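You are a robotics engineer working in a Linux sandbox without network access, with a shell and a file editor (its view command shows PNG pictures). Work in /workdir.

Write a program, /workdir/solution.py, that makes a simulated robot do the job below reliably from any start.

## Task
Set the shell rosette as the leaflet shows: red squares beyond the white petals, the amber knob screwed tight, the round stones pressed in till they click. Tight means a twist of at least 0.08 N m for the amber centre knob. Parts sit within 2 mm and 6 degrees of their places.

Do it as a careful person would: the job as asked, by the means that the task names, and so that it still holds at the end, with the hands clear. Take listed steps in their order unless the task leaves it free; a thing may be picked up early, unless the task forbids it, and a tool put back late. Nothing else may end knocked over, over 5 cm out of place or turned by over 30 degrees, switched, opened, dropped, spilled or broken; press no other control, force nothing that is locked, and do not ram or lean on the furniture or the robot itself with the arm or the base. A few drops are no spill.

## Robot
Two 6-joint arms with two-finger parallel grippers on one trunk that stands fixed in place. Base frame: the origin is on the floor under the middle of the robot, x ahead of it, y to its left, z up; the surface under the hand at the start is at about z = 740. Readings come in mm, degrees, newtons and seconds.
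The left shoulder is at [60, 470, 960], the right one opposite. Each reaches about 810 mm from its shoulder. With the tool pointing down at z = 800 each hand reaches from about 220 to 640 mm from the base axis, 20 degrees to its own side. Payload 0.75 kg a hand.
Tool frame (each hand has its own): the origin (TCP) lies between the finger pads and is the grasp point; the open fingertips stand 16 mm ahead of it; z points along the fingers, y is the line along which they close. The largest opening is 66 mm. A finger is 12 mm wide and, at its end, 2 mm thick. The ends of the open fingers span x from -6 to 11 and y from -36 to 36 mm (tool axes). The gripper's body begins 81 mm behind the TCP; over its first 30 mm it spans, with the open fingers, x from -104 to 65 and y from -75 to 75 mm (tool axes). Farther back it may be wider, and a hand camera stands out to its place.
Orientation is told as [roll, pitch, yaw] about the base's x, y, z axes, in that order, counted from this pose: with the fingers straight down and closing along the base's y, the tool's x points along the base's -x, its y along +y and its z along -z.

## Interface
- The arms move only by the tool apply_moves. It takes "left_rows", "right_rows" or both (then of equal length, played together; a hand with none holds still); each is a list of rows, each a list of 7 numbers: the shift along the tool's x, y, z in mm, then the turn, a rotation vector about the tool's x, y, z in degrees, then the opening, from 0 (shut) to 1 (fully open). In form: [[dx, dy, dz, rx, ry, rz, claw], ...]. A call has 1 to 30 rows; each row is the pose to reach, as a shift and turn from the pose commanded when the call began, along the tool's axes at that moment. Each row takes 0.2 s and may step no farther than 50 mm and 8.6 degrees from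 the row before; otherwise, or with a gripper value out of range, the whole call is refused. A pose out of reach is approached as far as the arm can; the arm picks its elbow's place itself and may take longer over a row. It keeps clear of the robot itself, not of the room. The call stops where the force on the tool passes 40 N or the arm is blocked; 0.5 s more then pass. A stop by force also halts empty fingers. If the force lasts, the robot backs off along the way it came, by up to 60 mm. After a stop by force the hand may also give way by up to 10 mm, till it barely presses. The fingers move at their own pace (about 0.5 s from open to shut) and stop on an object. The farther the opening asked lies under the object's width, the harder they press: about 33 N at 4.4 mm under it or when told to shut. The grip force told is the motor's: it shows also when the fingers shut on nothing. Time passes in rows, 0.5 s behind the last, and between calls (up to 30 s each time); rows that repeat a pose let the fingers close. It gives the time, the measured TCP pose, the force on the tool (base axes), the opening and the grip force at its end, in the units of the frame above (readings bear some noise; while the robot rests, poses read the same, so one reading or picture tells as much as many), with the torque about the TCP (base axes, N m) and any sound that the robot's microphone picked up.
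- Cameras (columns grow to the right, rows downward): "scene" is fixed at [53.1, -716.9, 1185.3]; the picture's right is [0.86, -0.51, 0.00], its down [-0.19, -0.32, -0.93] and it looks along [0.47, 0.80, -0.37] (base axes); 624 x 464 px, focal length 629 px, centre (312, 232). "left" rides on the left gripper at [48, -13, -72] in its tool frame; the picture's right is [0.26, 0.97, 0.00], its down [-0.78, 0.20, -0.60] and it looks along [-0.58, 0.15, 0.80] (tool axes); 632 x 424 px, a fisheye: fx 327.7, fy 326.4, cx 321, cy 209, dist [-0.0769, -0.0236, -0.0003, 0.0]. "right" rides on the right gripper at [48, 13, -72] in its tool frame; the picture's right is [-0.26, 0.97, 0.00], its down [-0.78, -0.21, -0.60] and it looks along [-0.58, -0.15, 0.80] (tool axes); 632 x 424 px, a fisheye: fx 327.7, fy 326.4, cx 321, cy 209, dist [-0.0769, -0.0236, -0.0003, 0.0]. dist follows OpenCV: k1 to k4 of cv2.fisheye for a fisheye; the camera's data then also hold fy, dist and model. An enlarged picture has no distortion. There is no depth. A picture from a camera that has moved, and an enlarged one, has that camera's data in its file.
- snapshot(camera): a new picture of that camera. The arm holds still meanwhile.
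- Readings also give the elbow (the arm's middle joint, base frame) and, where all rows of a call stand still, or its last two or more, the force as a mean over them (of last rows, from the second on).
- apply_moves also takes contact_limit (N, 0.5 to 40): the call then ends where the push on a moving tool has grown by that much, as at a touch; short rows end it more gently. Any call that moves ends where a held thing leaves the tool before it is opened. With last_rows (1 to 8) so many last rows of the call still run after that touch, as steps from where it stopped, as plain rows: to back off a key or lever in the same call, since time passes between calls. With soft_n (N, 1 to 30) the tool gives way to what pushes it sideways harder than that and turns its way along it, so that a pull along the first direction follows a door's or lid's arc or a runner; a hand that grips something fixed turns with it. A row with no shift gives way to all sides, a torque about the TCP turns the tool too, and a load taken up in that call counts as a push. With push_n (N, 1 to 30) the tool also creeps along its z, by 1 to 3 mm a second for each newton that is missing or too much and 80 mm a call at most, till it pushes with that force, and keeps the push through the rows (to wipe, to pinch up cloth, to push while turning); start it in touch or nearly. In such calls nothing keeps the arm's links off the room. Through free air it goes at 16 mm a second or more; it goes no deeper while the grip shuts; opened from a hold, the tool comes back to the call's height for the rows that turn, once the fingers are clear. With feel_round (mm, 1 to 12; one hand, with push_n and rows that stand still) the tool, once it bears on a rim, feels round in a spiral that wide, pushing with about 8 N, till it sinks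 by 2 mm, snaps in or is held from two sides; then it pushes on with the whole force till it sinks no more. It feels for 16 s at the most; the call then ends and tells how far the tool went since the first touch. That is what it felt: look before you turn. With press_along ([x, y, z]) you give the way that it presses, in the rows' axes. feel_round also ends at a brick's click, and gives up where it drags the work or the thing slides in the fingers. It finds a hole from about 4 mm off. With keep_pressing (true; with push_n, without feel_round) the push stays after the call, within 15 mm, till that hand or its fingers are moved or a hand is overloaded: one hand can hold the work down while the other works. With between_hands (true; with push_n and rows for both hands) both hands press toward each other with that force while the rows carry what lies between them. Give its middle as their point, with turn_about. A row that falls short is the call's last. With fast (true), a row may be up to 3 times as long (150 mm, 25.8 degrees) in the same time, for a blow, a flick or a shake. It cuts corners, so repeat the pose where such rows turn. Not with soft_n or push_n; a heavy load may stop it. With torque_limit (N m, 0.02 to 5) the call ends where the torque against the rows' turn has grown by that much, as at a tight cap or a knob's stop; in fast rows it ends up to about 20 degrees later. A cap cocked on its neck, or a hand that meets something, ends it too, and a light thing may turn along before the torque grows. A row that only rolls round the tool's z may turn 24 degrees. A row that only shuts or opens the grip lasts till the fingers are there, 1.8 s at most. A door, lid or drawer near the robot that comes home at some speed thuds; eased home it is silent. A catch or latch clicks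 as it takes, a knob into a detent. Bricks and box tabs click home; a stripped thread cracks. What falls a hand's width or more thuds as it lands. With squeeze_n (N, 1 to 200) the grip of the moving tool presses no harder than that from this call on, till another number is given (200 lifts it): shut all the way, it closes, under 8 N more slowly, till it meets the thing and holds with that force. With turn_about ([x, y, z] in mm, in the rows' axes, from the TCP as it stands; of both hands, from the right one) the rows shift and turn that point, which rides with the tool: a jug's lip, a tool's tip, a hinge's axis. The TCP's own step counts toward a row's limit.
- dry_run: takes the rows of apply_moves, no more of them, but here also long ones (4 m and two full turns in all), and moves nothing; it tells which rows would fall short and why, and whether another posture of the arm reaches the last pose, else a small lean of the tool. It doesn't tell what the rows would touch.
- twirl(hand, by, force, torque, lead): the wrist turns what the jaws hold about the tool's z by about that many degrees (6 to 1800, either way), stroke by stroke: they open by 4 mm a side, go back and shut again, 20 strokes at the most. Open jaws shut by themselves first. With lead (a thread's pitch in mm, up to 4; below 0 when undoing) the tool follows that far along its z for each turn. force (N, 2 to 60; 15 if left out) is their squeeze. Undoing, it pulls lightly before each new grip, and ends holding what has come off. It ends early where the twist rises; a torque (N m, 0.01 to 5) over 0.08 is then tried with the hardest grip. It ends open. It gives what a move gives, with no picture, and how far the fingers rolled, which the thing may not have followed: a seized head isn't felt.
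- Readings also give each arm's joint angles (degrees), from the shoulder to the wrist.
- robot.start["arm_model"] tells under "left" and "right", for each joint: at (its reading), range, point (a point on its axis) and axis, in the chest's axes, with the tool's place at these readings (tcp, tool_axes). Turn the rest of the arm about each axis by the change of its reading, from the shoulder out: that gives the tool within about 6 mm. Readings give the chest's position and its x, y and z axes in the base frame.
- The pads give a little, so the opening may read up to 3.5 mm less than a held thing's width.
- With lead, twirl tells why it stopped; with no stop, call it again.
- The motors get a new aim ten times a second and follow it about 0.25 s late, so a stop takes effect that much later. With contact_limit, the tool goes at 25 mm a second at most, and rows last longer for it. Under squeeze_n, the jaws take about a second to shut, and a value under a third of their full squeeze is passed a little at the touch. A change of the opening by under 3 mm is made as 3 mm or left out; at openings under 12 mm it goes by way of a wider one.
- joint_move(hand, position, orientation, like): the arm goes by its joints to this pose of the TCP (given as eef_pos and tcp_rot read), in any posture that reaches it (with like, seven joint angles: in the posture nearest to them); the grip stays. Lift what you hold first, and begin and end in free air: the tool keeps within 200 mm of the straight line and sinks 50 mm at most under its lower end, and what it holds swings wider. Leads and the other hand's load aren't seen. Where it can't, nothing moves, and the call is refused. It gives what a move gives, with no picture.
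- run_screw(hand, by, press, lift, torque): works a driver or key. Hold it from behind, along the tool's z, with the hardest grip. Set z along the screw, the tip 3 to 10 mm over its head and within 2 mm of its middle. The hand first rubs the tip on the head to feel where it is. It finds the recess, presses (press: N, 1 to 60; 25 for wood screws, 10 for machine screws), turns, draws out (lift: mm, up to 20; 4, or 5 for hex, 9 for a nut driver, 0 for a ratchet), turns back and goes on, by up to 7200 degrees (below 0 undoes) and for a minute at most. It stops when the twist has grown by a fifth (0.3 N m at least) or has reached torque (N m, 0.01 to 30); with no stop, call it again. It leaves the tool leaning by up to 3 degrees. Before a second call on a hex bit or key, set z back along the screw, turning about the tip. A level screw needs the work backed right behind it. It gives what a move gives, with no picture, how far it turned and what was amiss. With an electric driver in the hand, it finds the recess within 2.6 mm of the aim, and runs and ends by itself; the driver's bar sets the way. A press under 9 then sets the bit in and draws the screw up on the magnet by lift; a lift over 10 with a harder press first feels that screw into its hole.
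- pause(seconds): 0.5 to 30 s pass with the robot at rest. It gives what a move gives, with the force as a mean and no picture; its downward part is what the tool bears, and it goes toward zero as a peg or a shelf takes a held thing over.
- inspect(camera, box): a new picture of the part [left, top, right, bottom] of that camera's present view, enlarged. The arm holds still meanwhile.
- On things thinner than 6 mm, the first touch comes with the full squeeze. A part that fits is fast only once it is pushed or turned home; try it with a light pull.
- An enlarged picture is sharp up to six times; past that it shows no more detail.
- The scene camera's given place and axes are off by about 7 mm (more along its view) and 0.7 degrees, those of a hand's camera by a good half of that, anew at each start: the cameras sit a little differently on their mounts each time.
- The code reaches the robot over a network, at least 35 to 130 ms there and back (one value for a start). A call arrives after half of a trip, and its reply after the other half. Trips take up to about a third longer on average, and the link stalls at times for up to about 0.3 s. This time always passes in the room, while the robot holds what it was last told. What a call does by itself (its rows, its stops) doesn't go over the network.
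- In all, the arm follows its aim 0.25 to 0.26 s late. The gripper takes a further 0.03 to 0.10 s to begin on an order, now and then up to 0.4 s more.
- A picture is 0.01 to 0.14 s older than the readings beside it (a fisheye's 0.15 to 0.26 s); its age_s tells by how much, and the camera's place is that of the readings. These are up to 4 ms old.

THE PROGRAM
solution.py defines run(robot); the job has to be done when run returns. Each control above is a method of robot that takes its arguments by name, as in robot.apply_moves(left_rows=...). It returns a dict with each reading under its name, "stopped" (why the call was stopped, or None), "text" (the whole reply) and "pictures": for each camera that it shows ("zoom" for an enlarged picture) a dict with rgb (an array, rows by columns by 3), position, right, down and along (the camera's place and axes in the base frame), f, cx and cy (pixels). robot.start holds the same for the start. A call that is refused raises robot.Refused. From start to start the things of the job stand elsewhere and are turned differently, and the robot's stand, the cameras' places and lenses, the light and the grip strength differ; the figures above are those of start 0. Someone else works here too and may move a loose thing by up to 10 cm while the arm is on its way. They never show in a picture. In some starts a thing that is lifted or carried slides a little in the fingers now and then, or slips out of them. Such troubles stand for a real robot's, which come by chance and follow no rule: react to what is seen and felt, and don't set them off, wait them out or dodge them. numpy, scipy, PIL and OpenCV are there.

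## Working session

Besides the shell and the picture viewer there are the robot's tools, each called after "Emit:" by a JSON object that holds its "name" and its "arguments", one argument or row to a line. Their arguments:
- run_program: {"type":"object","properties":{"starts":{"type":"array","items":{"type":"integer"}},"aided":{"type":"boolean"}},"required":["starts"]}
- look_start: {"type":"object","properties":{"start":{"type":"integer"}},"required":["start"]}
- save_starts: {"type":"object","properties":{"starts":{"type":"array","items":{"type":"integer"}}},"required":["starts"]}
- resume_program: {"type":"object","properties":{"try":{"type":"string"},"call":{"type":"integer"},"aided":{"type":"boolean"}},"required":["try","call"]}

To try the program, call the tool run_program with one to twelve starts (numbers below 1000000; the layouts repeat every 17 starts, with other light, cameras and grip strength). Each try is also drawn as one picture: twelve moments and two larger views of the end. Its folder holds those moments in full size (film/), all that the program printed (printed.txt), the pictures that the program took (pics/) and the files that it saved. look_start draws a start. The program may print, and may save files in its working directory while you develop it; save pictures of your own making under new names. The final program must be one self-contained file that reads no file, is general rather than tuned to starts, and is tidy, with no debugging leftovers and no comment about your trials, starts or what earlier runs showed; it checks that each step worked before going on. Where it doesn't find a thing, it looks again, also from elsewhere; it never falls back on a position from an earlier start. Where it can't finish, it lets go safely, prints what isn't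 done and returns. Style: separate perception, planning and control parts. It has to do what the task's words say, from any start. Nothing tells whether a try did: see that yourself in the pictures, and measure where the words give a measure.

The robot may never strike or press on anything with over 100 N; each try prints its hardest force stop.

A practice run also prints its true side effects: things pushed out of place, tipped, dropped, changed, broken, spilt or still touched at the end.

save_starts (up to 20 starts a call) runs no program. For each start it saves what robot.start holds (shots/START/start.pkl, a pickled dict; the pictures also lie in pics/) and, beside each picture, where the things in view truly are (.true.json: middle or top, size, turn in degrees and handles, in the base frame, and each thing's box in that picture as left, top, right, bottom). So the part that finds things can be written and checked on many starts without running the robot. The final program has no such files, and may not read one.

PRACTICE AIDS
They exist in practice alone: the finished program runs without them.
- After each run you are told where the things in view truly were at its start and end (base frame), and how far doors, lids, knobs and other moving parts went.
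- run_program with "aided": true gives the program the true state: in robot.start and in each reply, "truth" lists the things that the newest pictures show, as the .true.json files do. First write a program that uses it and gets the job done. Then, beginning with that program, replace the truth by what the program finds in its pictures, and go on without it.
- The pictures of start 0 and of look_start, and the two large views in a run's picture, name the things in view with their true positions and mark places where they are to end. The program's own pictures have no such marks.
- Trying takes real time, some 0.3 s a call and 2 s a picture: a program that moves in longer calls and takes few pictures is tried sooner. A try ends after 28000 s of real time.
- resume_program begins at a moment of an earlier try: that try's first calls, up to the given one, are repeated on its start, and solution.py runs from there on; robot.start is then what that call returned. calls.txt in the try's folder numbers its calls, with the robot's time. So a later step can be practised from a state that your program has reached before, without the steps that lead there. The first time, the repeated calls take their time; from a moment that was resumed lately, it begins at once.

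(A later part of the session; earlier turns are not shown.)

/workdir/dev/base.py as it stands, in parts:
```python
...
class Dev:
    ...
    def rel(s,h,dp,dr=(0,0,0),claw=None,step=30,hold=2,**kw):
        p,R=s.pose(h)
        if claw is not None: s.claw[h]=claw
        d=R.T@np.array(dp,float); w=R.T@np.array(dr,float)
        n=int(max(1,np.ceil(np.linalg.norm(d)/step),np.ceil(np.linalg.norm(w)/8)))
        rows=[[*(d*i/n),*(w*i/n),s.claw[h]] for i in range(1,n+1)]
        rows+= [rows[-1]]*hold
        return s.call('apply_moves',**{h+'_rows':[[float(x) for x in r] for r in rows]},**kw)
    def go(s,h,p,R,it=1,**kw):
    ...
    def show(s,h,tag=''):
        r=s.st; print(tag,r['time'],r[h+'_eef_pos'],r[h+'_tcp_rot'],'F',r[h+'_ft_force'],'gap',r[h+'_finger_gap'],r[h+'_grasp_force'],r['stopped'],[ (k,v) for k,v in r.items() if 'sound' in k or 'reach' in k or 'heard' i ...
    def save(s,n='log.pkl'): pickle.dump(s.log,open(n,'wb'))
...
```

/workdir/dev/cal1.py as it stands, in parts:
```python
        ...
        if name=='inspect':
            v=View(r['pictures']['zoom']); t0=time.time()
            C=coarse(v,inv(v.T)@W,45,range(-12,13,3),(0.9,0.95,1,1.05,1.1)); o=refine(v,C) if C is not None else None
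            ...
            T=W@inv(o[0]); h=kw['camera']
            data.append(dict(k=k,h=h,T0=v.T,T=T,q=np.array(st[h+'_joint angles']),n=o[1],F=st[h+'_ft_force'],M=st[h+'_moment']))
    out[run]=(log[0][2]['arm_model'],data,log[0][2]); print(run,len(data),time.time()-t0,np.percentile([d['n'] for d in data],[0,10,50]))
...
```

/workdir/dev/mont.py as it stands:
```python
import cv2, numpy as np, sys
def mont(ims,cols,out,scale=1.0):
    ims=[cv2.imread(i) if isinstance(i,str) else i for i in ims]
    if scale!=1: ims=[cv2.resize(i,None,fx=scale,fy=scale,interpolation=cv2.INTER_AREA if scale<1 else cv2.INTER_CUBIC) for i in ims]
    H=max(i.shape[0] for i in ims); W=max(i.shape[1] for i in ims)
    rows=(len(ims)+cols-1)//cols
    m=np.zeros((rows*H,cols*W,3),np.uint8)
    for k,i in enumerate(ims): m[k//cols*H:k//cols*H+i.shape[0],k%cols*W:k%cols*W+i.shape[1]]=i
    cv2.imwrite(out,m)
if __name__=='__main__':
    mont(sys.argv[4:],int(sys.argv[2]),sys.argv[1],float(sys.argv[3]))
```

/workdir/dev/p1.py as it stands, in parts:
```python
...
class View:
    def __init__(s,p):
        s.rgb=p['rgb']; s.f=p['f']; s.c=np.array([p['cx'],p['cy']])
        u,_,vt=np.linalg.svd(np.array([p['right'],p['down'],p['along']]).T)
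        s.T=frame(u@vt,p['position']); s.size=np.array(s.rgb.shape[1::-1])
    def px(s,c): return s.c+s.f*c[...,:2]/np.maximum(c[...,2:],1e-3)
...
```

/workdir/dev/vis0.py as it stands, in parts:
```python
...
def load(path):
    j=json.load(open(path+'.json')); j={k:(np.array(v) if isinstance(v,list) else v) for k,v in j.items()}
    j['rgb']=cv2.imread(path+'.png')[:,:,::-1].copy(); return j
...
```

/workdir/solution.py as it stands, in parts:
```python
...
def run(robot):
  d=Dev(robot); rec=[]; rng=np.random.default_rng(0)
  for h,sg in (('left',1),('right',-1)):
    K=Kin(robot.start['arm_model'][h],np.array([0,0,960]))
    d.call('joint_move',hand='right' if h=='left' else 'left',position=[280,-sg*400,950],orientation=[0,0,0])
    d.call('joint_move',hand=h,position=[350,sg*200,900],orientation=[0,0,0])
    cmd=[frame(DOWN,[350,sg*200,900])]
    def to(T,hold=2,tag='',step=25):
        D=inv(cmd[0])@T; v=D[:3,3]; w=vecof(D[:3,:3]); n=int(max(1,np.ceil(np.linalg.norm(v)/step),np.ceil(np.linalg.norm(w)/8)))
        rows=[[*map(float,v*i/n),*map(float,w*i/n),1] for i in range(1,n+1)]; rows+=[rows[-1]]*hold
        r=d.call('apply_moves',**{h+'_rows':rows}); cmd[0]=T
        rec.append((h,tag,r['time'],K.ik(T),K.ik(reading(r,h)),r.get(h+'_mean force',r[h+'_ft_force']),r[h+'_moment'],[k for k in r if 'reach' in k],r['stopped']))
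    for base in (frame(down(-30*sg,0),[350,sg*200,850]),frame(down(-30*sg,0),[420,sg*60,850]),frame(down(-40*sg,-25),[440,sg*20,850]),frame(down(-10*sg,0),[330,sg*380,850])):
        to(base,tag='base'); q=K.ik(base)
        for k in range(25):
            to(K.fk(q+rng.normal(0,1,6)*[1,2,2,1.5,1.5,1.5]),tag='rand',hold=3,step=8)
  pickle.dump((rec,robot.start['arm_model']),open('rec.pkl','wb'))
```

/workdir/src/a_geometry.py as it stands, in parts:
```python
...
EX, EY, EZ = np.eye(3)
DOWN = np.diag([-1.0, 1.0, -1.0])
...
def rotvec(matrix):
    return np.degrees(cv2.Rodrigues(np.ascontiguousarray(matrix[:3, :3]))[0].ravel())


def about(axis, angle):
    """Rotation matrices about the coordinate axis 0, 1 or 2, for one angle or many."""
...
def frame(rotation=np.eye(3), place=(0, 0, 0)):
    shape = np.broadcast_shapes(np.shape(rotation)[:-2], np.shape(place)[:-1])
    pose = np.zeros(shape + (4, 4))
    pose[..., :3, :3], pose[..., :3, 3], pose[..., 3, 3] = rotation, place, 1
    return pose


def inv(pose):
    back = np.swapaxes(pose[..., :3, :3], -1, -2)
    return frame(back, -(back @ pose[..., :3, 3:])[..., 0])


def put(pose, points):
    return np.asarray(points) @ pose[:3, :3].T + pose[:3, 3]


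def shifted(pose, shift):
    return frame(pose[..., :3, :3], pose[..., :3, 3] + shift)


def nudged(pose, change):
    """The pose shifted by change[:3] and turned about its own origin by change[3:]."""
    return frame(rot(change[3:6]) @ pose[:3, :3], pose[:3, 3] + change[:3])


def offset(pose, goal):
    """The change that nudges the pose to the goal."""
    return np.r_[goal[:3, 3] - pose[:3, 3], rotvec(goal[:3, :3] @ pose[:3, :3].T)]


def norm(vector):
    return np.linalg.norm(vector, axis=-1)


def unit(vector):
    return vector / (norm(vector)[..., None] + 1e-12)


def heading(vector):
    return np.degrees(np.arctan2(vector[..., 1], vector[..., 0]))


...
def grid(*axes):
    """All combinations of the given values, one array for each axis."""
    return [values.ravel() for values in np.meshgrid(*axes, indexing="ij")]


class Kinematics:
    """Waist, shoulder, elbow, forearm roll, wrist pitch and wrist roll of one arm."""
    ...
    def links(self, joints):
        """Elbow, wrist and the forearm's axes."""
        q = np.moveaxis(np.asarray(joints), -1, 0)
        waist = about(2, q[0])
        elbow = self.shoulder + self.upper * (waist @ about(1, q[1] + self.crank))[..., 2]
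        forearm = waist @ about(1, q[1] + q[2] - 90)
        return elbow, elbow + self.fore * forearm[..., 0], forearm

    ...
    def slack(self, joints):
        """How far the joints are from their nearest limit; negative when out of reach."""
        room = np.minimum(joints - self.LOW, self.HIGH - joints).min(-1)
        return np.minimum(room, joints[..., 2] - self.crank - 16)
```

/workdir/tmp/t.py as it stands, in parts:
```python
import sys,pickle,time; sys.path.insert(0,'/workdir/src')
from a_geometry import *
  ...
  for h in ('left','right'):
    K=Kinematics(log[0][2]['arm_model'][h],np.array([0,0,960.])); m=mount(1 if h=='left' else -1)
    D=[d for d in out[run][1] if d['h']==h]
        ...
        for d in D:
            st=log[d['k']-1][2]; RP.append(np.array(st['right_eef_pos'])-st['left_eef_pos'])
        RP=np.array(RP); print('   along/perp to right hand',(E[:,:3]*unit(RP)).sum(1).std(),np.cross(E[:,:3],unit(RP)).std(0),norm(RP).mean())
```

```bash
cd /workdir; cat > src/b_models.py <<'E'
from a_geometry import *
# ======================================================================================
# The kit: shapes of the plaque and of the parts
# ======================================================================================

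TABLE_Z, MAT_Z, RIM_Z = 740.0, 750.0, 770.0
RIM_HEIGHT, STUD_TOP, PLAQUE_RADIUS = 5.0, 9.0, 105.0
ROUND_ORBIT, SQUARE_ORBIT = 76.0, 82.0
PETAL_RIM = [18.229, 43.967, 4.489, -1.246, -0.202, 0.361, -0.084, -0.075, 0.095, -0.012,
             -0.034, 0.027, -0.007, -0.015]


def outline(support, count):
    """Evenly spaced points and normals of a convex outline, from its support function's series."""
    order = np.arange(len(support))

    def trace(phi):
        normal = np.c_[np.cos(phi), np.sin(phi), 0 * phi]
        reach = np.cos(np.outer(phi, order)) @ support
        slide = -(np.sin(np.outer(phi, order)) * order) @ support
        return normal * reach[:, None] + np.cross(EZ, normal) * slide[:, None], normal

    phi = np.linspace(0, 2 * np.pi, 361)
    length = np.r_[0, np.cumsum(norm(np.diff(trace(phi)[0], axis=0)))]
    return trace(np.interp(np.linspace(0, length[-1], count, endpoint=False), length, phi))


def rim_edges():
    """Points and normals on the outer top edges of the 18 settings, in the plaque's frame."""
    normals = np.repeat(about(2, 45 + 90 * np.arange(4))[..., 0], 6, 0)
    along = np.tile(np.linspace(-7.5, 7.5, 6), 4)[:, None] * np.cross(EZ, normals)
    shapes = [(30, *outline([12.96, ROUND_ORBIT], 28)), (0, *outline(PETAL_RIM, 40)),
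              (0, SQUARE_ORBIT * EX + 11.49 * normals + along, normals)]
    turned = [[values @ about(2, first + 60 * k).T for values in shape]
              for first, *shape in shapes for k in range(6)]
    return [np.vstack(values) for values in zip(*turned)]


RIM, RIM_NORMALS = rim_edges()
E
cat > src/c_plaque.py <<'E'
from b_models import *
# ======================================================================================
# Perception: pictures, the plaque, and the calibration of the arms against it
# ======================================================================================


def sample(image, pixels):
    """The image's values at an array of pixel places."""
    places = pixels.reshape(-1, pixels.shape[-2], 2).astype(np.float32)
    values = cv2.remap(image, places, None, cv2.INTER_LINEAR, borderMode=cv2.BORDER_REPLICATE)
    return values.reshape(pixels.shape[:-1] + image.shape[2:])


class View:
    """An undistorted picture from a hand camera, with the arm's readings at that moment."""

    def __init__(self, picture, arm):
        self.rgb = picture["rgb"].astype(np.float32)
        self.focal, self.centre = picture["f"], np.array([picture["cx"], picture["cy"]])
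        self.size = np.array(self.rgb.shape[1::-1])
        self.arm, self.read, self.gap = arm, arm.read(), arm.gap()
        self.tool = arm.pose()
        self.pose = self.tool @ arm.eye

    def pixels(self, local):
        """Pixel places of points given in the camera's frame."""
        return self.centre + self.focal * local[..., :2] / np.maximum(local[..., 2:], 1e-3)

    def project(self, points):
        return self.pixels(put(inv(self.pose), points))

    def rays(self, pixels):
        local = np.concatenate([(pixels - self.centre) / self.focal, np.ones_like(pixels[..., :1])], -1)
        return unit(local @ self.pose[:3, :3].T)

    def on_level(self, pixels, height):
        """Where the pixels' rays meet a level plane."""
        rays = self.rays(pixels)
        return self.pose[:3, 3] + rays * (height - self.pose[2, 3]) / np.minimum(rays[..., 2:], -1e-3)

    def shows(self, pixels, margin=2):
        return ((pixels > margin) & (pixels < self.size - 1 - margin)).all(-1)


def goldness(view):
    gold = np.clip(view.rgb[..., 1] - 0.5 * view.rgb[..., 2], 0, None) + 20
    return cv2.GaussianBlur(gold, (0, 0), 0.7)


def search_plaque(view, guess, reach, turns, scales):
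    """Rough pose of the plaque in the camera's frame, by matching the rims' pattern near a guess."""
    span = np.arange(-110 - reach, 110 + reach, 0.5)
    x, y = np.meshgrid(span, span)
    pixels = view.pixels(put(guess, np.stack([x, y, 0 * x], -1)))
    disc = cv2.getStructuringElement(cv2.MORPH_ELLIPSE, (15, 15))
    ridges = cv2.morphologyEx(sample(np.log(goldness(view)), pixels), cv2.MORPH_TOPHAT, disc)
    ridges = (np.clip(ridges, 0, 0.6) * view.shows(pixels)).astype(np.float32)
    ridges = cv2.resize(ridges, None, fx=0.5, fy=0.5, interpolation=cv2.INTER_AREA)
    ridges = cv2.GaussianBlur(ridges, (0, 0), 1.3) - cv2.GaussianBlur(ridges, (0, 0), 6)
    middle, best = RIM - 0.8 * RIM_NORMALS, (-np.inf, None)
    for turn, scale in itertools.product(turns, scales):
        pattern = scale * middle @ about(2, turn).T
        stencil = np.zeros((220, 220), np.float32)
        stencil[tuple(np.round(pattern[:, 1::-1] + 110).astype(int).T)] = 1
        _, score, _, place = cv2.minMaxLoc(cv2.matchTemplate(ridges, stencil, cv2.TM_CCORR))
        if score > best[0]:
            best = score, pattern + np.r_[np.array(place) - reach + 0.25, 0], turn, np.array(place) - reach
    local = put(guess, best[1])
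    seen = view.shows(view.pixels(local)) & (local[:, 2] > 20)
    if seen.sum() < 30:
        return None
    camera, rays = inv(guess @ frame(about(2, best[2]), np.r_[best[3], 0])), unit(local[seen])

    def misses(change):
        points = put(inv(nudged(camera, change)), middle[seen])
        return np.r_[np.cross(points, rays).ravel(), 2 * change[3:5]]

    return inv(nudged(camera, optimize.least_squares(misses, np.zeros(6)).x))


def edge_peaks(slopes, steps):
    """Place and height of the highest value in each row, and whether it lies inside the row."""
    rows, peak = np.arange(len(slopes)), slopes[:, 1:-1].argmax(1) + 1
    before, top, after = (slopes[rows, peak + k] for k in (-1, 0, 1))
    fine = np.clip(0.5 * (before - after) / np.minimum(before - 2 * top + after, -1e-6), -1, 1)
    return steps[peak] + fine * (steps[1] - steps[0]), top, (peak > 1) & (peak < len(steps) - 2)


def trace_plaque(view, guess, ranges=(4, 3, 2.2, 1.6, 1.2, 1.0)):
    """Exact pose of the plaque in the camera's frame from the rims' edges, or None."""
    gold, camera = goldness(view), inv(guess)
    warmth = (view.rgb[..., 0] - view.rgb[..., 2]) / (view.rgb.sum(-1) + 30)
    warmth = cv2.GaussianBlur(warmth, (0, 0), 1)
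    for reach in ranges:
        steps = np.linspace(-reach, reach, 41)
        pitch = steps[1] - steps[0]
        local = put(inv(camera), RIM[:, None] + RIM_NORMALS[:, None] * steps[:, None])
        pixels = view.pixels(local)
        seen = view.shows(pixels).all(1) & (local[:, 0, 2] > 20) & (sample(warmth, pixels).min(1) > 0.04)
        values = sample(gold, pixels)
        slopes = -ndimage.gaussian_filter1d(values, max(1, 0.25 / pitch), axis=1, order=1) / pitch
        place, height, inside = edge_peaks(slopes, steps)
        found = seen & inside & (height > 0.2 * values.mean(1))
        if found.sum() < 25:
            return None
        points, normals = RIM[found], RIM_NORMALS[found]
        rays = put(inv(camera), points + normals * place[found, None])

        def misses(change):
            moved = nudged(camera, change)
            turned = rays @ moved[:3, :3].T
            hits = moved[:3, 3] - turned * (moved[2, 3] / turned[:, 2:])
            return np.r_[((hits - points) * normals).sum(1), 0.01 * change]

        fit = optimize.least_squares(misses, np.zeros(6), loss="cauchy", f_scale=reach / 6, max_nfev=12)
        camera = nudged(camera, fit.x)
    agreeing = (np.abs(fit.fun[:-6]) < 0.3).sum()
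    return inv(camera) if agreeing > max(60, 0.45 * seen.sum()) else None


def calibrate(arms, sightings, plaque):
    """Fits each arm's joint errors, camera mount and stand, and returns the plaque's pose.

    A sighting is an arm, its joint readings and the plaque's pose as its camera saw it.
    """
    spread = np.r_[2, 0.7, 0.7, 5, 1.5, 3, 4, 4, 6, 0.5, 0.5, 0.5, 5, 5, 6]
    groups = [[np.array([s[k] for s in sightings if s[0] is arm]) for k in (1, 2)] for arm in arms]

    def laid(values):
        return nudged(plaque, np.r_[values[-3:-1], 0, 0, 0, values[-1]])

    def misses(values):
        rows = [values[:-3] / np.tile(spread, len(arms)) * 0.3]
        for arm, errors, (readings, seen) in zip(arms, values[:-3].reshape(len(arms), -1), groups):
            if len(seen):
                cameras = shifted(arm.kinematics.pose(readings + errors[:6]), errors[12:]) @ nudged(arm.mount, errors[6:12])
                rows.append((cameras @ seen - laid(values))[:, :3] * [90, 90, 90, 1])
        return np.concatenate([row.ravel() for row in rows])

    first = np.r_[np.concatenate([arm.errors for arm in arms]), 0, 0, 0]
    values = optimize.least_squares(misses, first, loss="soft_l1", f_scale=0.5).x
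    for arm, errors in zip(arms, values[:-3].reshape(len(arms), -1)):
        arm.errors = errors
    return laid(values)
E
cat > src/f_control.py <<'E'
from c_plaque import *
# ======================================================================================
# Control: one arm with its hand and camera
# ======================================================================================

FULL_GAP = 66.0


class Link:
    """The robot and its newest readings."""

    def __init__(self, robot):
        self.robot, self.state = robot, robot.start

    def call(self, name, **arguments):
        reply = getattr(self.robot, name)(**arguments)
        if "left_eef_pos" in reply:
            self.state = reply
        return reply


class Arm:
    """Moves to true poses: it undoes the joints' reading errors and leads them by their friction."""

    def __init__(self, link, name):
        start = link.robot.start
        self.link, self.name, self.side = link, name, 1 if name == "left" else -1
        self.kinematics = Kinematics(start["arm_model"][name], np.array(start["chest position"]))
        self.lens = start["pictures"][name]
        axes = np.array([self.lens[key] for key in ("right", "down", "along")]).T
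        left, _, right = np.linalg.svd(axes)
        self.mount = inv(self.reading()) @ frame(left @ right, self.lens["position"])
        self.errors = np.zeros(15)
        self.opening = FULL_GAP
        self.sense = np.ones(6)
        self.aim, self.synced = self.read() + self.lead(self.read(), 0), False

    def value(self, key):
        return self.link.state[f"{self.name}_{key}"]

    def gap(self):
        return self.value("finger_gap")

    def reading(self):
        roll, pitch, yaw = self.value("tcp_rot")
        return frame(about(2, yaw) @ about(1, pitch) @ about(0, roll) @ DOWN, self.value("eef_pos"))

    def read(self):
        return self.kinematics.joints(self.reading())

    @property
    def eye(self):
        return nudged(self.mount, self.errors[6:12])

    def joints(self):
        return self.read() + self.errors[:6]

    def pose_at(self, joints):
        return shifted(self.kinematics.pose(joints), self.errors[12:])

    def joints_for(self, pose):
        return self.kinematics.joints(shifted(pose, -self.errors[12:]))

    def pose(self):
        return self.pose_at(self.joints())

    def lead(self, joints, sense):
        """How far the aim has to stand off for the joints to arrive here, moving in that sense."""
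        reach = norm((self.kinematics.links(joints)[1] - self.kinematics.shoulder)[:2])
        rising = np.array([0.14, np.interp(reach, [300, 600], [0, -0.42]), 0.07, 0.1, 0.1, 0.12])
        falling = np.array([-0.12, np.interp(reach, [150, 600], [-0.9, -3.1]), -0.65, -0.15, -0.22, -0.06])
        return (rising + falling + sense * (rising - falling)) / 2

    def sync(self):
        """Tells the motors an absolute aim, so that it is known again. Only in free air."""
        self.aim = self.read() + self.lead(self.read(), 0)
        pose = self.kinematics.pose(self.aim)
        m = pose[:3, :3] @ DOWN
        angles = np.degrees([np.arctan2(m[2, 1], m[2, 2]), -np.arcsin(m[2, 0]), np.arctan2(m[1, 0], m[0, 0])])
        self.link.call("joint_move", hand=self.name, position=pose[:3, 3].tolist(),
                       orientation=angles.tolist(), like=self.value("joint angles"))
        self.synced = True

    def send(self, aims, **options):
        """Plays a list of joint aims, one row each; False when the robot stopped short."""
        poses = self.kinematics.pose(np.array(aims))
        while len(poses):
            steps = inv(self.kinematics.pose(self.aim)) @ poses[:30]
            rows = np.array([np.r_[step[:3, 3], rotvec(step), self.opening / FULL_GAP] for step in steps])
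            rows = rows[:np.argmax(np.r_[norm(rows[:, 3:6]) > 120, True])]
            reply = self.link.call("apply_moves", **{self.name + "_rows": rows.tolist()}, **options)
            if reply["stopped"]:
                self.lose_aim()
                return False
            self.aim, poses = self.kinematics.joints(poses[len(rows) - 1]), poses[len(rows):]
        return True

    def lose_aim(self):
        self.aim, self.synced = self.read() + self.lead(self.read(), 0), False

    def follow(self, path, pace=40.0, rest=1, **options):
        """Goes through a list of true joint places, in rows of at most pace mm."""
        aims, here = [self.aim], self.joints()
        for goal in path:
            change = goal - here
            self.sense = np.where(np.abs(change) > 0.02, np.sign(change), self.sense)
            first, last = aims[-1], goal - self.errors[:6] + self.lead(goal, self.sense)
            probe = self.kinematics.pose(np.linspace(first, last, 9))
            moves = np.array([offset(a, b) for a, b in zip(probe, probe[1:])])
            count = np.ceil(8 * max(norm(moves[:, :3]).max() / pace, norm(moves[:, 3:]).max() / 8, 0.01))
            aims += list(np.linspace(first, last, int(count) + 1)[1:])
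            here = goal
        return self.send(aims[1:] + aims[-1:] * rest, **options)

    def glide(self, goal, pace=10.0, **options):
        """Goes to a pose along a straight line."""
        start = self.pose()
        change = offset(start, goal)
        count = int(np.ceil(max(norm(change[:3]) / pace, norm(change[3:]) / 6, 0.01)))
        path = [self.joints_for(nudged(start, change * k / count)) for k in range(1, count + 1)]
        return self.follow(path, **options)

    def grip(self, opening, **options):
        self.opening = opening
        return self.send([self.aim] * 4, **options)

    def lens_pixels(self, points):
        """Places of base frame points in the hand camera's fisheye picture."""
        local = put(inv(self.pose() @ self.eye), points)
        radius = norm(local[..., :2]) + 1e-9
        angle = np.minimum(np.arctan2(radius, local[..., 2]), 1.3)
        bent = angle * np.polyval(np.r_[self.lens["dist"][::-1], 1], angle ** 2)
        scale = np.array([self.lens["f"], self.lens["fy"]])
        return [self.lens["cx"], self.lens["cy"]] + scale * local[..., :2] * (bent / radius)[..., None]

    def look(self, points=None, margin=10):
        """An enlarged picture that holds the given points, or the camera's widest plain view."""
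        height, width = self.lens["rgb"].shape[:2]
        low, high = np.array([width - height, 0]) / 2, np.array([width + height, 2 * height]) / 2
        if points is not None:
            pixels = self.lens_pixels(points)
            side = np.clip(np.ptp(pixels, axis=0).max() + 2 * margin, 100, height)
            low = np.clip((pixels.min(0) + pixels.max(0) - side) / 2, [70, 0], [width - 70 - side, height - side])
            high = low + side
        box = [int(round(v)) for v in (*low, *high)]
        return View(self.link.call("inspect", camera=self.name, box=box)["pictures"]["zoom"], self)
E
cat > dev/rec.py <<'E'
"""dev harness: records all calls"""
import pickle, numpy as np, time
class Rec:
    def __init__(s,robot):
        s.__dict__.update(r=robot,start=robot.start,Refused=robot.Refused,log=[('start',{},robot.start)],notes=[],t0=time.time())
    def __getattr__(s,n):
        f=getattr(s.r,n)
        def g(**kw):
            r=f(**kw); s.log.append((n,kw,r)); return r
        return g
    def note(s,tag,**kw): s.notes.append((len(s.log)-1,tag,kw))
    def save(s,pics=True):
        log=s.log if pics else [(n,kw,{k:v for k,v in r.items() if k!='pictures'}) for n,kw,r in s.log]
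        pickle.dump((log,s.notes),open('log.pkl','wb'))
def extra(r):
    return {k:v for k,v in r.items() if not k.startswith(('left_','right_','chest')) and k not in('text','pictures','truth','time') and v is not None and 'allow a turn' not in k}
E
python3 - <<'E'
import pickle,numpy as np,sys
sys.path.insert(0,'/workdir/dev')
from mont import mont
mont([pickle.load(open(f'/workdir/shots/{i}/start.pkl','rb'))['pictures']['scene']['rgb'][...,::-1] for i in (1,2,3,4,8,9,11,12,15)],3,'/workdir/tmp/a.png',0.9)
E
```

```text
(no output)
```

View /workdir/tmp/a.png

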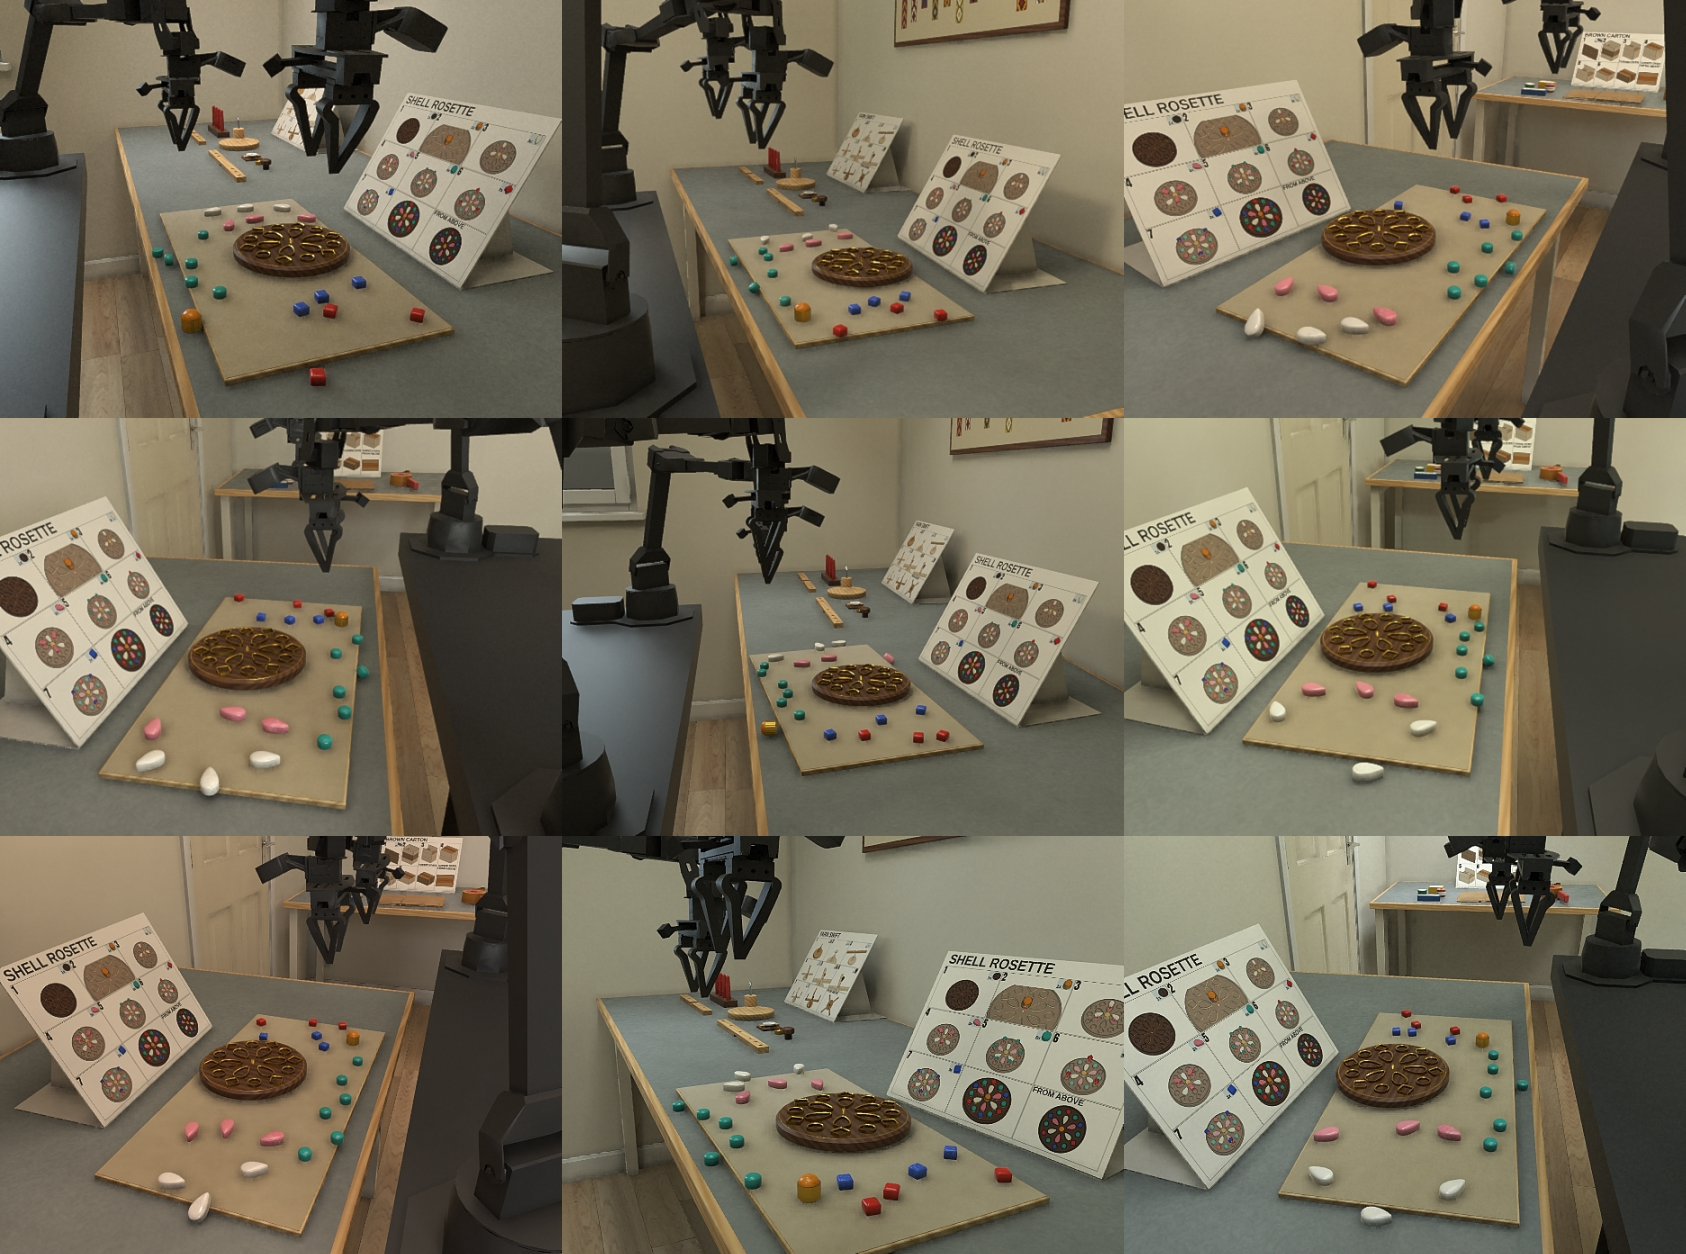

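```bash
cd /workdir; cat > dev/x1.py <<'E'
import sys; sys.path[:0]=['/workdir/src','/workdir/dev']
from f_control import *
from rec import *
np.set_printoptions(precision=2,suppress=True,linewidth=170)
def box(x,y,z): return np.array(list(itertools.product(x,y,z)),float)
HAND=np.vstack([box([-6,11],[-36,36],[16]),box([-25,20],[-72,72],[-45]),box([-25,35],[-75,75],[-81,-115]),box([-110],[-25,25],[-81,-140]),box([70],[-30,30],[-65,-100])])
def tool_axes(yaw,tilt=0,lean=0): return about(2,yaw)@DOWN@about(1,tilt)@about(0,lean)
def room(poses,plaque):
    P=poses[...,None,:3,3]+(poses[...,None,:3,:3]@HAND[:,:,None])[...,0]
    h=P[...,2]-RIM_Z
    leaf=(plaque[0,3]+125+(P[...,2]-TABLE_Z)*0.6-P[...,0])*.85
    return np.minimum(np.minimum(h,leaf),np.maximum(P[...,0]-180,P[...,2]-850)).min(-1)
def vantages(arm,target,plaque,dist,clear,rise=15):
    yaw,tilt,lean,d=grid(np.arange(-180,180,15),np.arange(-45,31,15),[-25,0,25],dist)
    R=tool_axes(yaw,tilt,lean); sight=arm.eye[:3,:3]@about(0,rise)[:,2]
    T=frame(R,target-(R@(arm.eye[:3,3]+d[:,None]*sight)[...,None])[...,0])
    q=arm.joints_for(T); steep=-(R@sight)[:,2]
    ok=(arm.kinematics.slack(q)>2)&(room(T,plaque)>clear)&(steep>0.6)&(np.abs(q[:,3])<80)&(q[:,4]>25)
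    return q[ok],steep[ok]
def travel(arm,q,plaque,clear=40):
    a=arm.joints()
    for lift in (0,40,80,140):
        path=[a]+([arm.joints_for(shifted(arm.pose_at(x),lift*EZ)) for x in (a,q)] if lift else [])+[q]
        S=np.vstack([np.linspace(u,v,12) for u,v in zip(path,path[1:])]); c=room(arm.pose_at(S),plaque)
        if c.min()>=min(clear,c[0],c[-1])-1: break
    ok=arm.follow(path[1:])
    if not ok: print('travel stopped',extra(arm.link.state))
def park(arm,plaque): travel(arm,arm.joints_for(frame(tool_axes(-10*arm.side),[290,440*arm.side,960])),plaque)
def setup(robot,n=8):
    link=Link(robot); arms=[Arm(link,h) for h in ('left','right')]
    plaque=frame(place=[520,30,RIM_Z]); sight=[]
    for a in arms: a.sync(); park(a,plaque)
    for arm in arms:
        used=[]
        for k in range(n):
            first=not any(s[0] is arm for s in sight)
            q,steep=vantages(arm,plaque[:3,3],plaque,[290] if first else [180,230],110 if first else 60)
            if first: i=np.argmax(steep-np.abs(q[:,5]-q[:,0])/300-np.abs(q[:,3])/200-sum(np.exp(-norm(q-u)/30) for u in used))
            else: i=np.argmax(np.min([norm((q-u)*[3,2,2,1.5,1.5,.6]) for u in used],0))
            used.append(q[i]); travel(arm,q[i],plaque)
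            v=arm.look(None if first else put(plaque,RIM),20); g=inv(v.pose)@plaque
            if not sight: C=search_plaque(v,g,130,range(-30,30,3),(.9,.95,1,1.05,1.1))
            else: C=search_plaque(v,g,45,range(-12,13,3),(.92,.96,1,1.04,1.08) if k<3 else (1,))
            C=trace_plaque(v,C) if C is not None else None
            if C is None: print(arm.name,k,'not seen'); continue
            e=offset(plaque,v.pose@C)
            if not sight: P=v.pose@C; plaque=frame(about(2,heading(P[:3,0])),[*P[:2,3],RIM_Z])
            sight.append((arm,v.read,C)); plaque=calibrate(arms,sight,plaque)
            if k>=n-2: print(arm.name,k,e)
        park(arm,plaque)
    for a in arms: print(a.name,a.errors)
    print('plaque',plaque[:3,3],heading(plaque[:3,0]),robot.start.get('truth',[{}])[0].get('centre'),robot.start.get('truth',[{}])[0].get('yaw'))
    return link,arms,plaque,sight
def settle(arm,goal,tol=0.5,tries=5,point=(0,0,10)):
    for k in range(tries):
        e=put(goal,point)-put(arm.pose(),point)
        if norm(e)<tol: break
        arm.follow([arm.joints_for(goal)],rest=2)
    return put(goal,point)-put(arm.pose(),point),k
def see_plaque(arm,plaque):
    v=arm.look(); g=inv(v.pose)@plaque; C=search_plaque(v,g,25,range(-21,22,3),(1,)); C=trace_plaque(v,C) if C is not None else None
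    if C is None: print('plaque unseen'); return plaque
    P=v.pose@C; print('plaque moved',offset(plaque,P)); return frame(about(2,heading(P[:3,0])),[*P[:2,3],RIM_Z])
E
cat > solution.py <<'E'
import sys; sys.path[:0]=['/workdir/src','/workdir/dev']
from x1 import *
def run(robot):
  robot=Rec(robot)
  try:
    link,arms,plaque,sight=setup(robot)
    print(time.time()-robot.t0,link.state['time'])
    arm=min(arms,key=lambda a:norm(a.kinematics.shoulder-plaque[:3,3]))
    yaw=heading(plaque[:3,3]-arm.kinematics.shoulder)
    for tilt in range(0,-50,-5):
        G=frame(tool_axes(yaw,tilt)); G[:3,3]=plaque[:3,3]+[0,0,2]-G[:3,:3]@[2,0,12]
        if arm.kinematics.slack(arm.joints_for(G))>3: break
    arm.opening=25
    travel(arm,arm.joints_for(shifted(G,40*EZ)),plaque); plaque=see_plaque(arm,plaque)
    arm.glide(G,pace=5); print(tilt,settle(arm,G)); arm.look()
    arm.grip(0); print('gap',arm.gap(),arm.value('grasp_force'),arm.value('ft_force'))
    d=unit(arm.kinematics.shoulder-plaque[:3,3])*[1,1,0]
    for s in (10,30,60):
        ok=arm.glide(shifted(G,d*s),pace=3); print(s,ok,offset(shifted(G,d*s),arm.pose()),arm.gap(),arm.value('ft_force'),extra(link.state))
    arm.look(); arm.grip(25); arm.glide(shifted(arm.pose(),50*EZ)); plaque=see_plaque(arm,shifted(plaque,d*60))
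    park(arm,plaque)
  finally: robot.save()
E
```

```text
(no output)
```

Emit:
{"name": "run_program", "arguments": {
  "starts": [7],
  "aided": true
}}

```text
start 7: the program ran to its end; ended at 113 s after 62 calls; force stops 0; side effects: none; picture: runs/008_start7/film.png
truly, at the start (base frame, mm): round plaque middle [537.0, 50.0, 764.0], turned -87.0 degrees; white shell petal middle [488.0, 292.0, 757.0], turned 67.0 degrees; red square stone middle [488.0, -203.0, 757.0], turned -33.0 degrees; pink shell petal middle [421.0, 183.0, 757.0], turned -121.0 degrees; blue square stone middle [426.0, -157.0, 757.0], turned -58.0 degrees; white shell petal middle [429.0, 325.0, 757.0], turned 175.0 degrees; red square stone middle [453.0, -264.0, 757.0], turned 74.0 degrees; pink shell petal middle [633.0, 211.0, 757.0], turned -69.0 degrees; blue square stone middle [618.0, -172.0, 757.0], turned -59.0 degrees; white shell petal middle [618.0, 347.0, 757.0], turned -122.0 degrees; red square stone middle [617.0, -253.0, 757.0], turned 80.0 degrees; pink shell petal middle [512.0, 190.0, 757.0], turned 163.0 degrees; blue square stone middle [564.0, -171.0, 757.0], turned 20.0 degrees; teal round stone middle [369.0, 140.0, 757.0], turned -135.0 degrees; teal round stone middle [320.0, 112.0, 747.0], turned 93.0 degrees; teal round stone middle [374.0, 96.0, 757.0], turned -87.0 degrees
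truly, at the end (base frame, mm): round plaque middle [499.0, 89.0, 764.0], turned -85.0 degrees; pink shell petal middle [421.0, 183.0, 757.0], turned -121.0 degrees; blue square stone middle [426.0, -157.0, 757.0], turned -58.0 degrees; white shell petal middle [429.0, 325.0, 757.0], turned 175.0 degrees; red square stone middle [453.0, -264.0, 757.0], turned 74.0 degrees; pink shell petal middle [633.0, 212.0, 757.0], turned -69.0 degrees; blue square stone middle [618.0, -172.0, 757.0], turned -59.0 degrees; white shell petal middle [618.0, 347.0, 757.0], turned -122.0 degrees; red square stone middle [617.0, -253.0, 757.0], turned 80.0 degrees; pink shell petal middle [509.0, 203.0, 757.0], turned 160.0 degrees; blue square stone middle [564.0, -171.0, 757.0], turned 20.0 degrees; teal round stone middle [369.0, 140.0, 757.0], turned -135.0 degrees; teal round stone middle [320.0, 112.0, 747.0], turned 93.0 degrees; teal round stone middle [374.0, 96.0, 757.0], turned -87.0 degrees; teal round stone middle [377.0, 39.0, 757.0], turned -87.0 degrees; teal round stone middle [354.0, -4.0, 757.0], turned 16.0 degrees
left 0 not seen
left 1 not seen
left 2 not seen
left 3 not seen
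left 4 not seen
left 5 not seen
left 6 not seen
left 7 not seen
right 0 not seen
right 6 [-0.04 -0.23 -0.2  -0.07  0.01 -0.07]
right 7 [ 1.23 -0.71  0.31  0.06  0.15 -0.23]
left [0. 0. 0. 0. 0. 0. 0. 0. 0. 0. 0. 0. 0. 0. 0.]
right [ 0.04 -0.05 -0.1   0.87  0.12  4.35 -1.66 -0.12 -3.64  0.11 -0.11  0.09 -0.    0.   -5.1 ]
plaque [533.93  52.47 770.  ] 3.235934708891979 [537.0, 50.0, 764.0] -87.0
37.8344669342041 85.1
plaque moved [-1.81 -6.95  5.48 -0.66 -1.09 -1.63]
-15 (array([-0.9 ,  1.6 , -4.31]), 4)
gap 5.1 33.1 [-4.4, 2.8, 8.7]
10 True [ 1.77 -1.55  4.69 -0.53 -0.6  -0.12] 5.1 [18.5, -17.9, -3.5] {}
30 True [ 2.42 -1.86  4.69 -0.66 -0.75 -0.02] 5.1 [16.6, -15.7, -3.1] {}
60 True [ 3.39 -1.57  4.89 -0.73 -0.83  0.28] 5.1 [14.6, -14.0, -3.5] {}
plaque moved [ 4.06  1.05  5.56 -0.63 -0.99  1.3 ]
```

```bash
cd /workdir; cat > dev/pics.py <<'E'
import sys,glob; sys.path.insert(0,'/workdir/dev')
from mont import mont
# usage: pics.py run slice cols scale
fs=sorted(glob.glob(f'/workdir/runs/{sys.argv[1]}*/pics/*.png'),key=lambda f:int(f.split('/')[-1].split('_')[0])); fs=[f for f in fs if not f.split('/')[-1].startswith('000')]
sel=[]
for part in sys.argv[2].split(','):
    sel+=eval(f'fs[{part}]') if ':' in part else [fs[int(part)]]
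print(len(fs),[f.split('/')[-1][:-4] for f in sel]); mont(sel,int(sys.argv[3]),'/workdir/tmp/a.png',float(sys.argv[4]))
E
python3 dev/pics.py 008 0:4,8:12,16:20 4 0.5
```

```text
20 ['007_zoom', '010_zoom', '012_zoom', '015_zoom', '031_zoom', '034_zoom', '039_zoom', '042_zoom', '058_zoom', '067_zoom', '073_zoom', '077_zoom']
```

View /workdir/tmp/a.png

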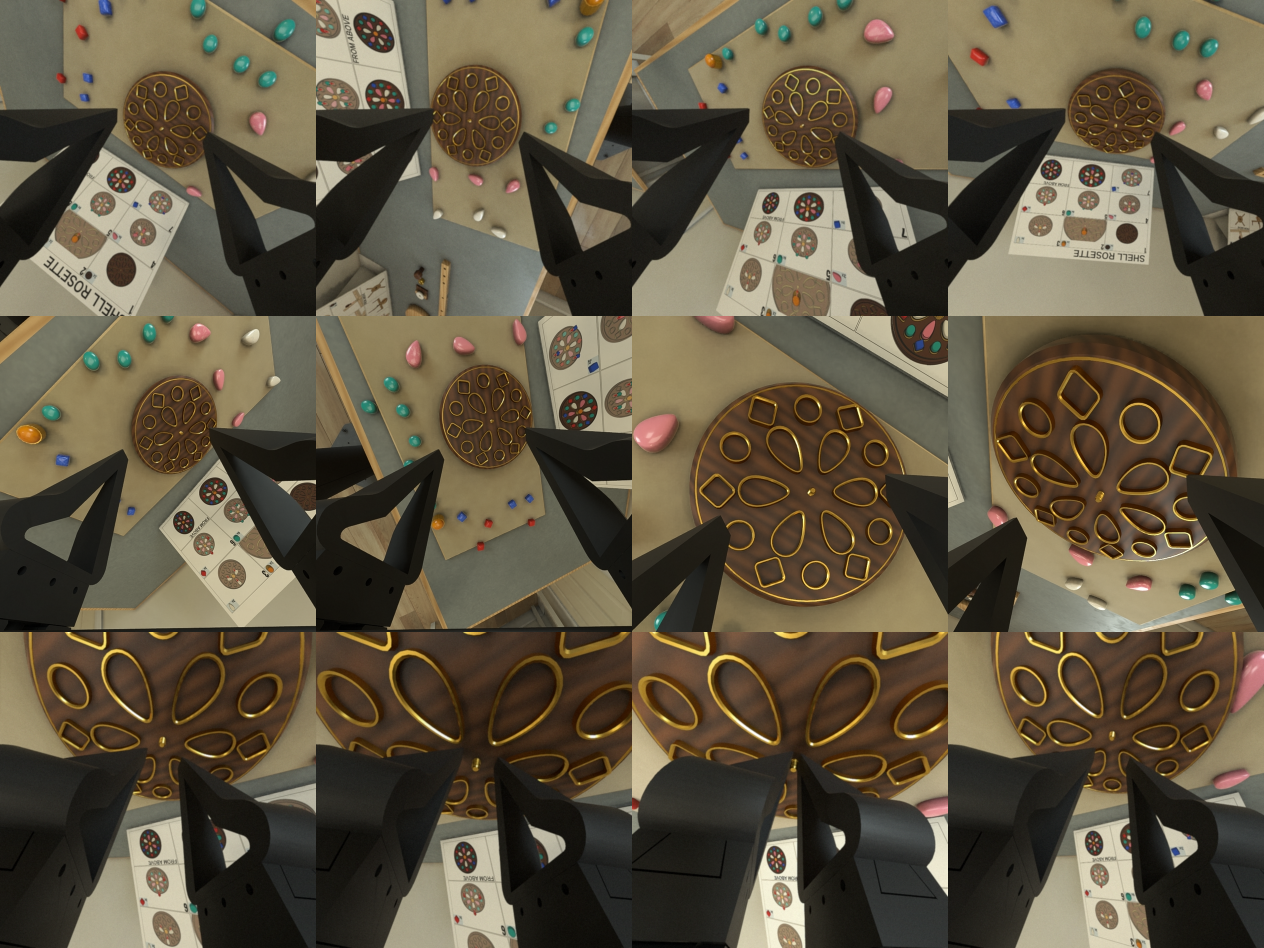

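```bash
cd /workdir; python3 - <<'E'
s=open('dev/x1.py').read()
a=s.index("            v=arm.look(None if first"); b=s.index("            C=trace_plaque(v,C) if C is not None else None\n            if C is None: print(arm.name,k")
s=s[:a]+"""            P=plaque
            if first:
                v=arm.look(); C=search_plaque(v,inv(v.pose)@plaque,130,range(-30,30,3) if not sight else range(-12,13,3),(.9,.95,1,1.05,1.1))
                if C is not None: P=v.pose@C
            v=arm.look(put(P,RIM),20)
            C=search_plaque(v,inv(v.pose)@P,40,range(-9,10,3),(.92,.96,1,1.04,1.08) if k<3 else (1,))
"""+s[b:]
s=s.replace("def vantages(arm,target,plaque,dist,clear,rise=15):","def vantages(arm,target,plaque,dist,clear,rise=15,low=0.6):").replace("(steep>0.6)","(steep>low)")
open('dev/x1.py','w').write(s)
E
cat > solution.py <<'E'
import sys; sys.path[:0]=['/workdir/src','/workdir/dev']
from x1 import *
def amber(v,plaque):
    hsv=cv2.cvtColor(v.rgb.astype(np.uint8),cv2.COLOR_RGB2HSV).astype(int)
    m=((hsv[...,0]>8)&(hsv[...,0]<26)&(hsv[...,1]>190)&(hsv[...,2]>70)).astype(np.uint8)
    m=cv2.morphologyEx(m,cv2.MORPH_OPEN,np.ones((7,7),np.uint8))
    n,l,st,c=cv2.connectedComponentsWithStats(m); out=[]
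    for i in range(1,n):
        p=v.on_level(c[i],765); d=p-plaque[:3,3]
        if norm(d)>125 and d[0]<60 and norm(d)<450: out.append((st[i,4],p))
    return max(out,key=lambda o:o[0]) if out else (0,None)
def run(robot):
  robot=Rec(robot)
  try:
    link,arms,plaque,sight=setup(robot)
    robot.note('cal',errors=[a.errors for a in arms],mount=[a.mount for a in arms],plaque=plaque)
    truth=robot.start['truth']; t0=np.array(truth[0]['centre']); things={}
    for e in robot.log:
        for t in e[2].get('truth',[]): things[tuple(t['centre'])]=t
    robot.note('things',things=list(things.values()))
    knob=(0,None)
    for arm in arms:
        for dx,dy in ((-170,40),(-130,220),(30,270)):
            tg=plaque[:3,3]+[dx,dy*arm.side,-15]
            q,steep=vantages(arm,tg,plaque,[270],90,rise=18)
            travel(arm,q[np.argmax(steep-np.abs(q[:,5]-q[:,0])/400-np.abs(q[:,3])/200)],plaque)
            v=arm.look(); robot.note('survey'); knob=max(knob,amber(v,plaque),key=lambda o:o[0])
        travel(arm,arm.joints_for(frame(tool_axes(0,15),plaque[:3,3]+[-130,120*arm.side,50])),plaque)
        for g in (66,45,22,8,66):
            arm.grip(g); arm.look(); robot.note('finger'); arm.look(put(arm.pose(),box([0],[-g/2-8,g/2+8],[-10,20]))); robot.note('finger')
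        odd=[t for t in things.values() if t['tilt']>10]; seen=set(); todo=[]
        for t in odd+sorted(things.values(),key=lambda t:norm(t['centre']-arm.kinematics.shoulder)):
            key=(t['name'],t['tilt']>10)
            if 'plaque' in t['name'] or key in seen or (t['centre'][1]>t0[1]-30)!=(arm.side>0): continue
            seen.add(key); todo.append((t['name'],np.array(t['centre'])-t0+plaque[:3,3]-[0,0,6],t))
        if arm.side<0 and knob[1] is not None: todo.append(('knob',knob[1],None))
        for name,p,t in todo:
            q,steep=vantages(arm,p,plaque,[135],15,low=0.35); used=[]
            dirs=unit((arm.pose_at(q)@arm.eye)[:,:3,3]-p)
            for k in range(7 if name=='knob' else 5):
                i=np.argmax(steep) if not used else np.argmax(np.min([norm(dirs-u) for u in used],0)-norm(q-arm.joints())/2000)
                used.append(dirs[i]); travel(arm,q[i],plaque)
                arm.look(p+box(*[[-20,20]]*3)*(1.3 if name=='knob' else 1),4); robot.note('part',name=name,p=p,t=t)
        park(arm,plaque)
    print(knob,time.time()-robot.t0)
  finally: robot.save()
E
```

```text
(no output)
```

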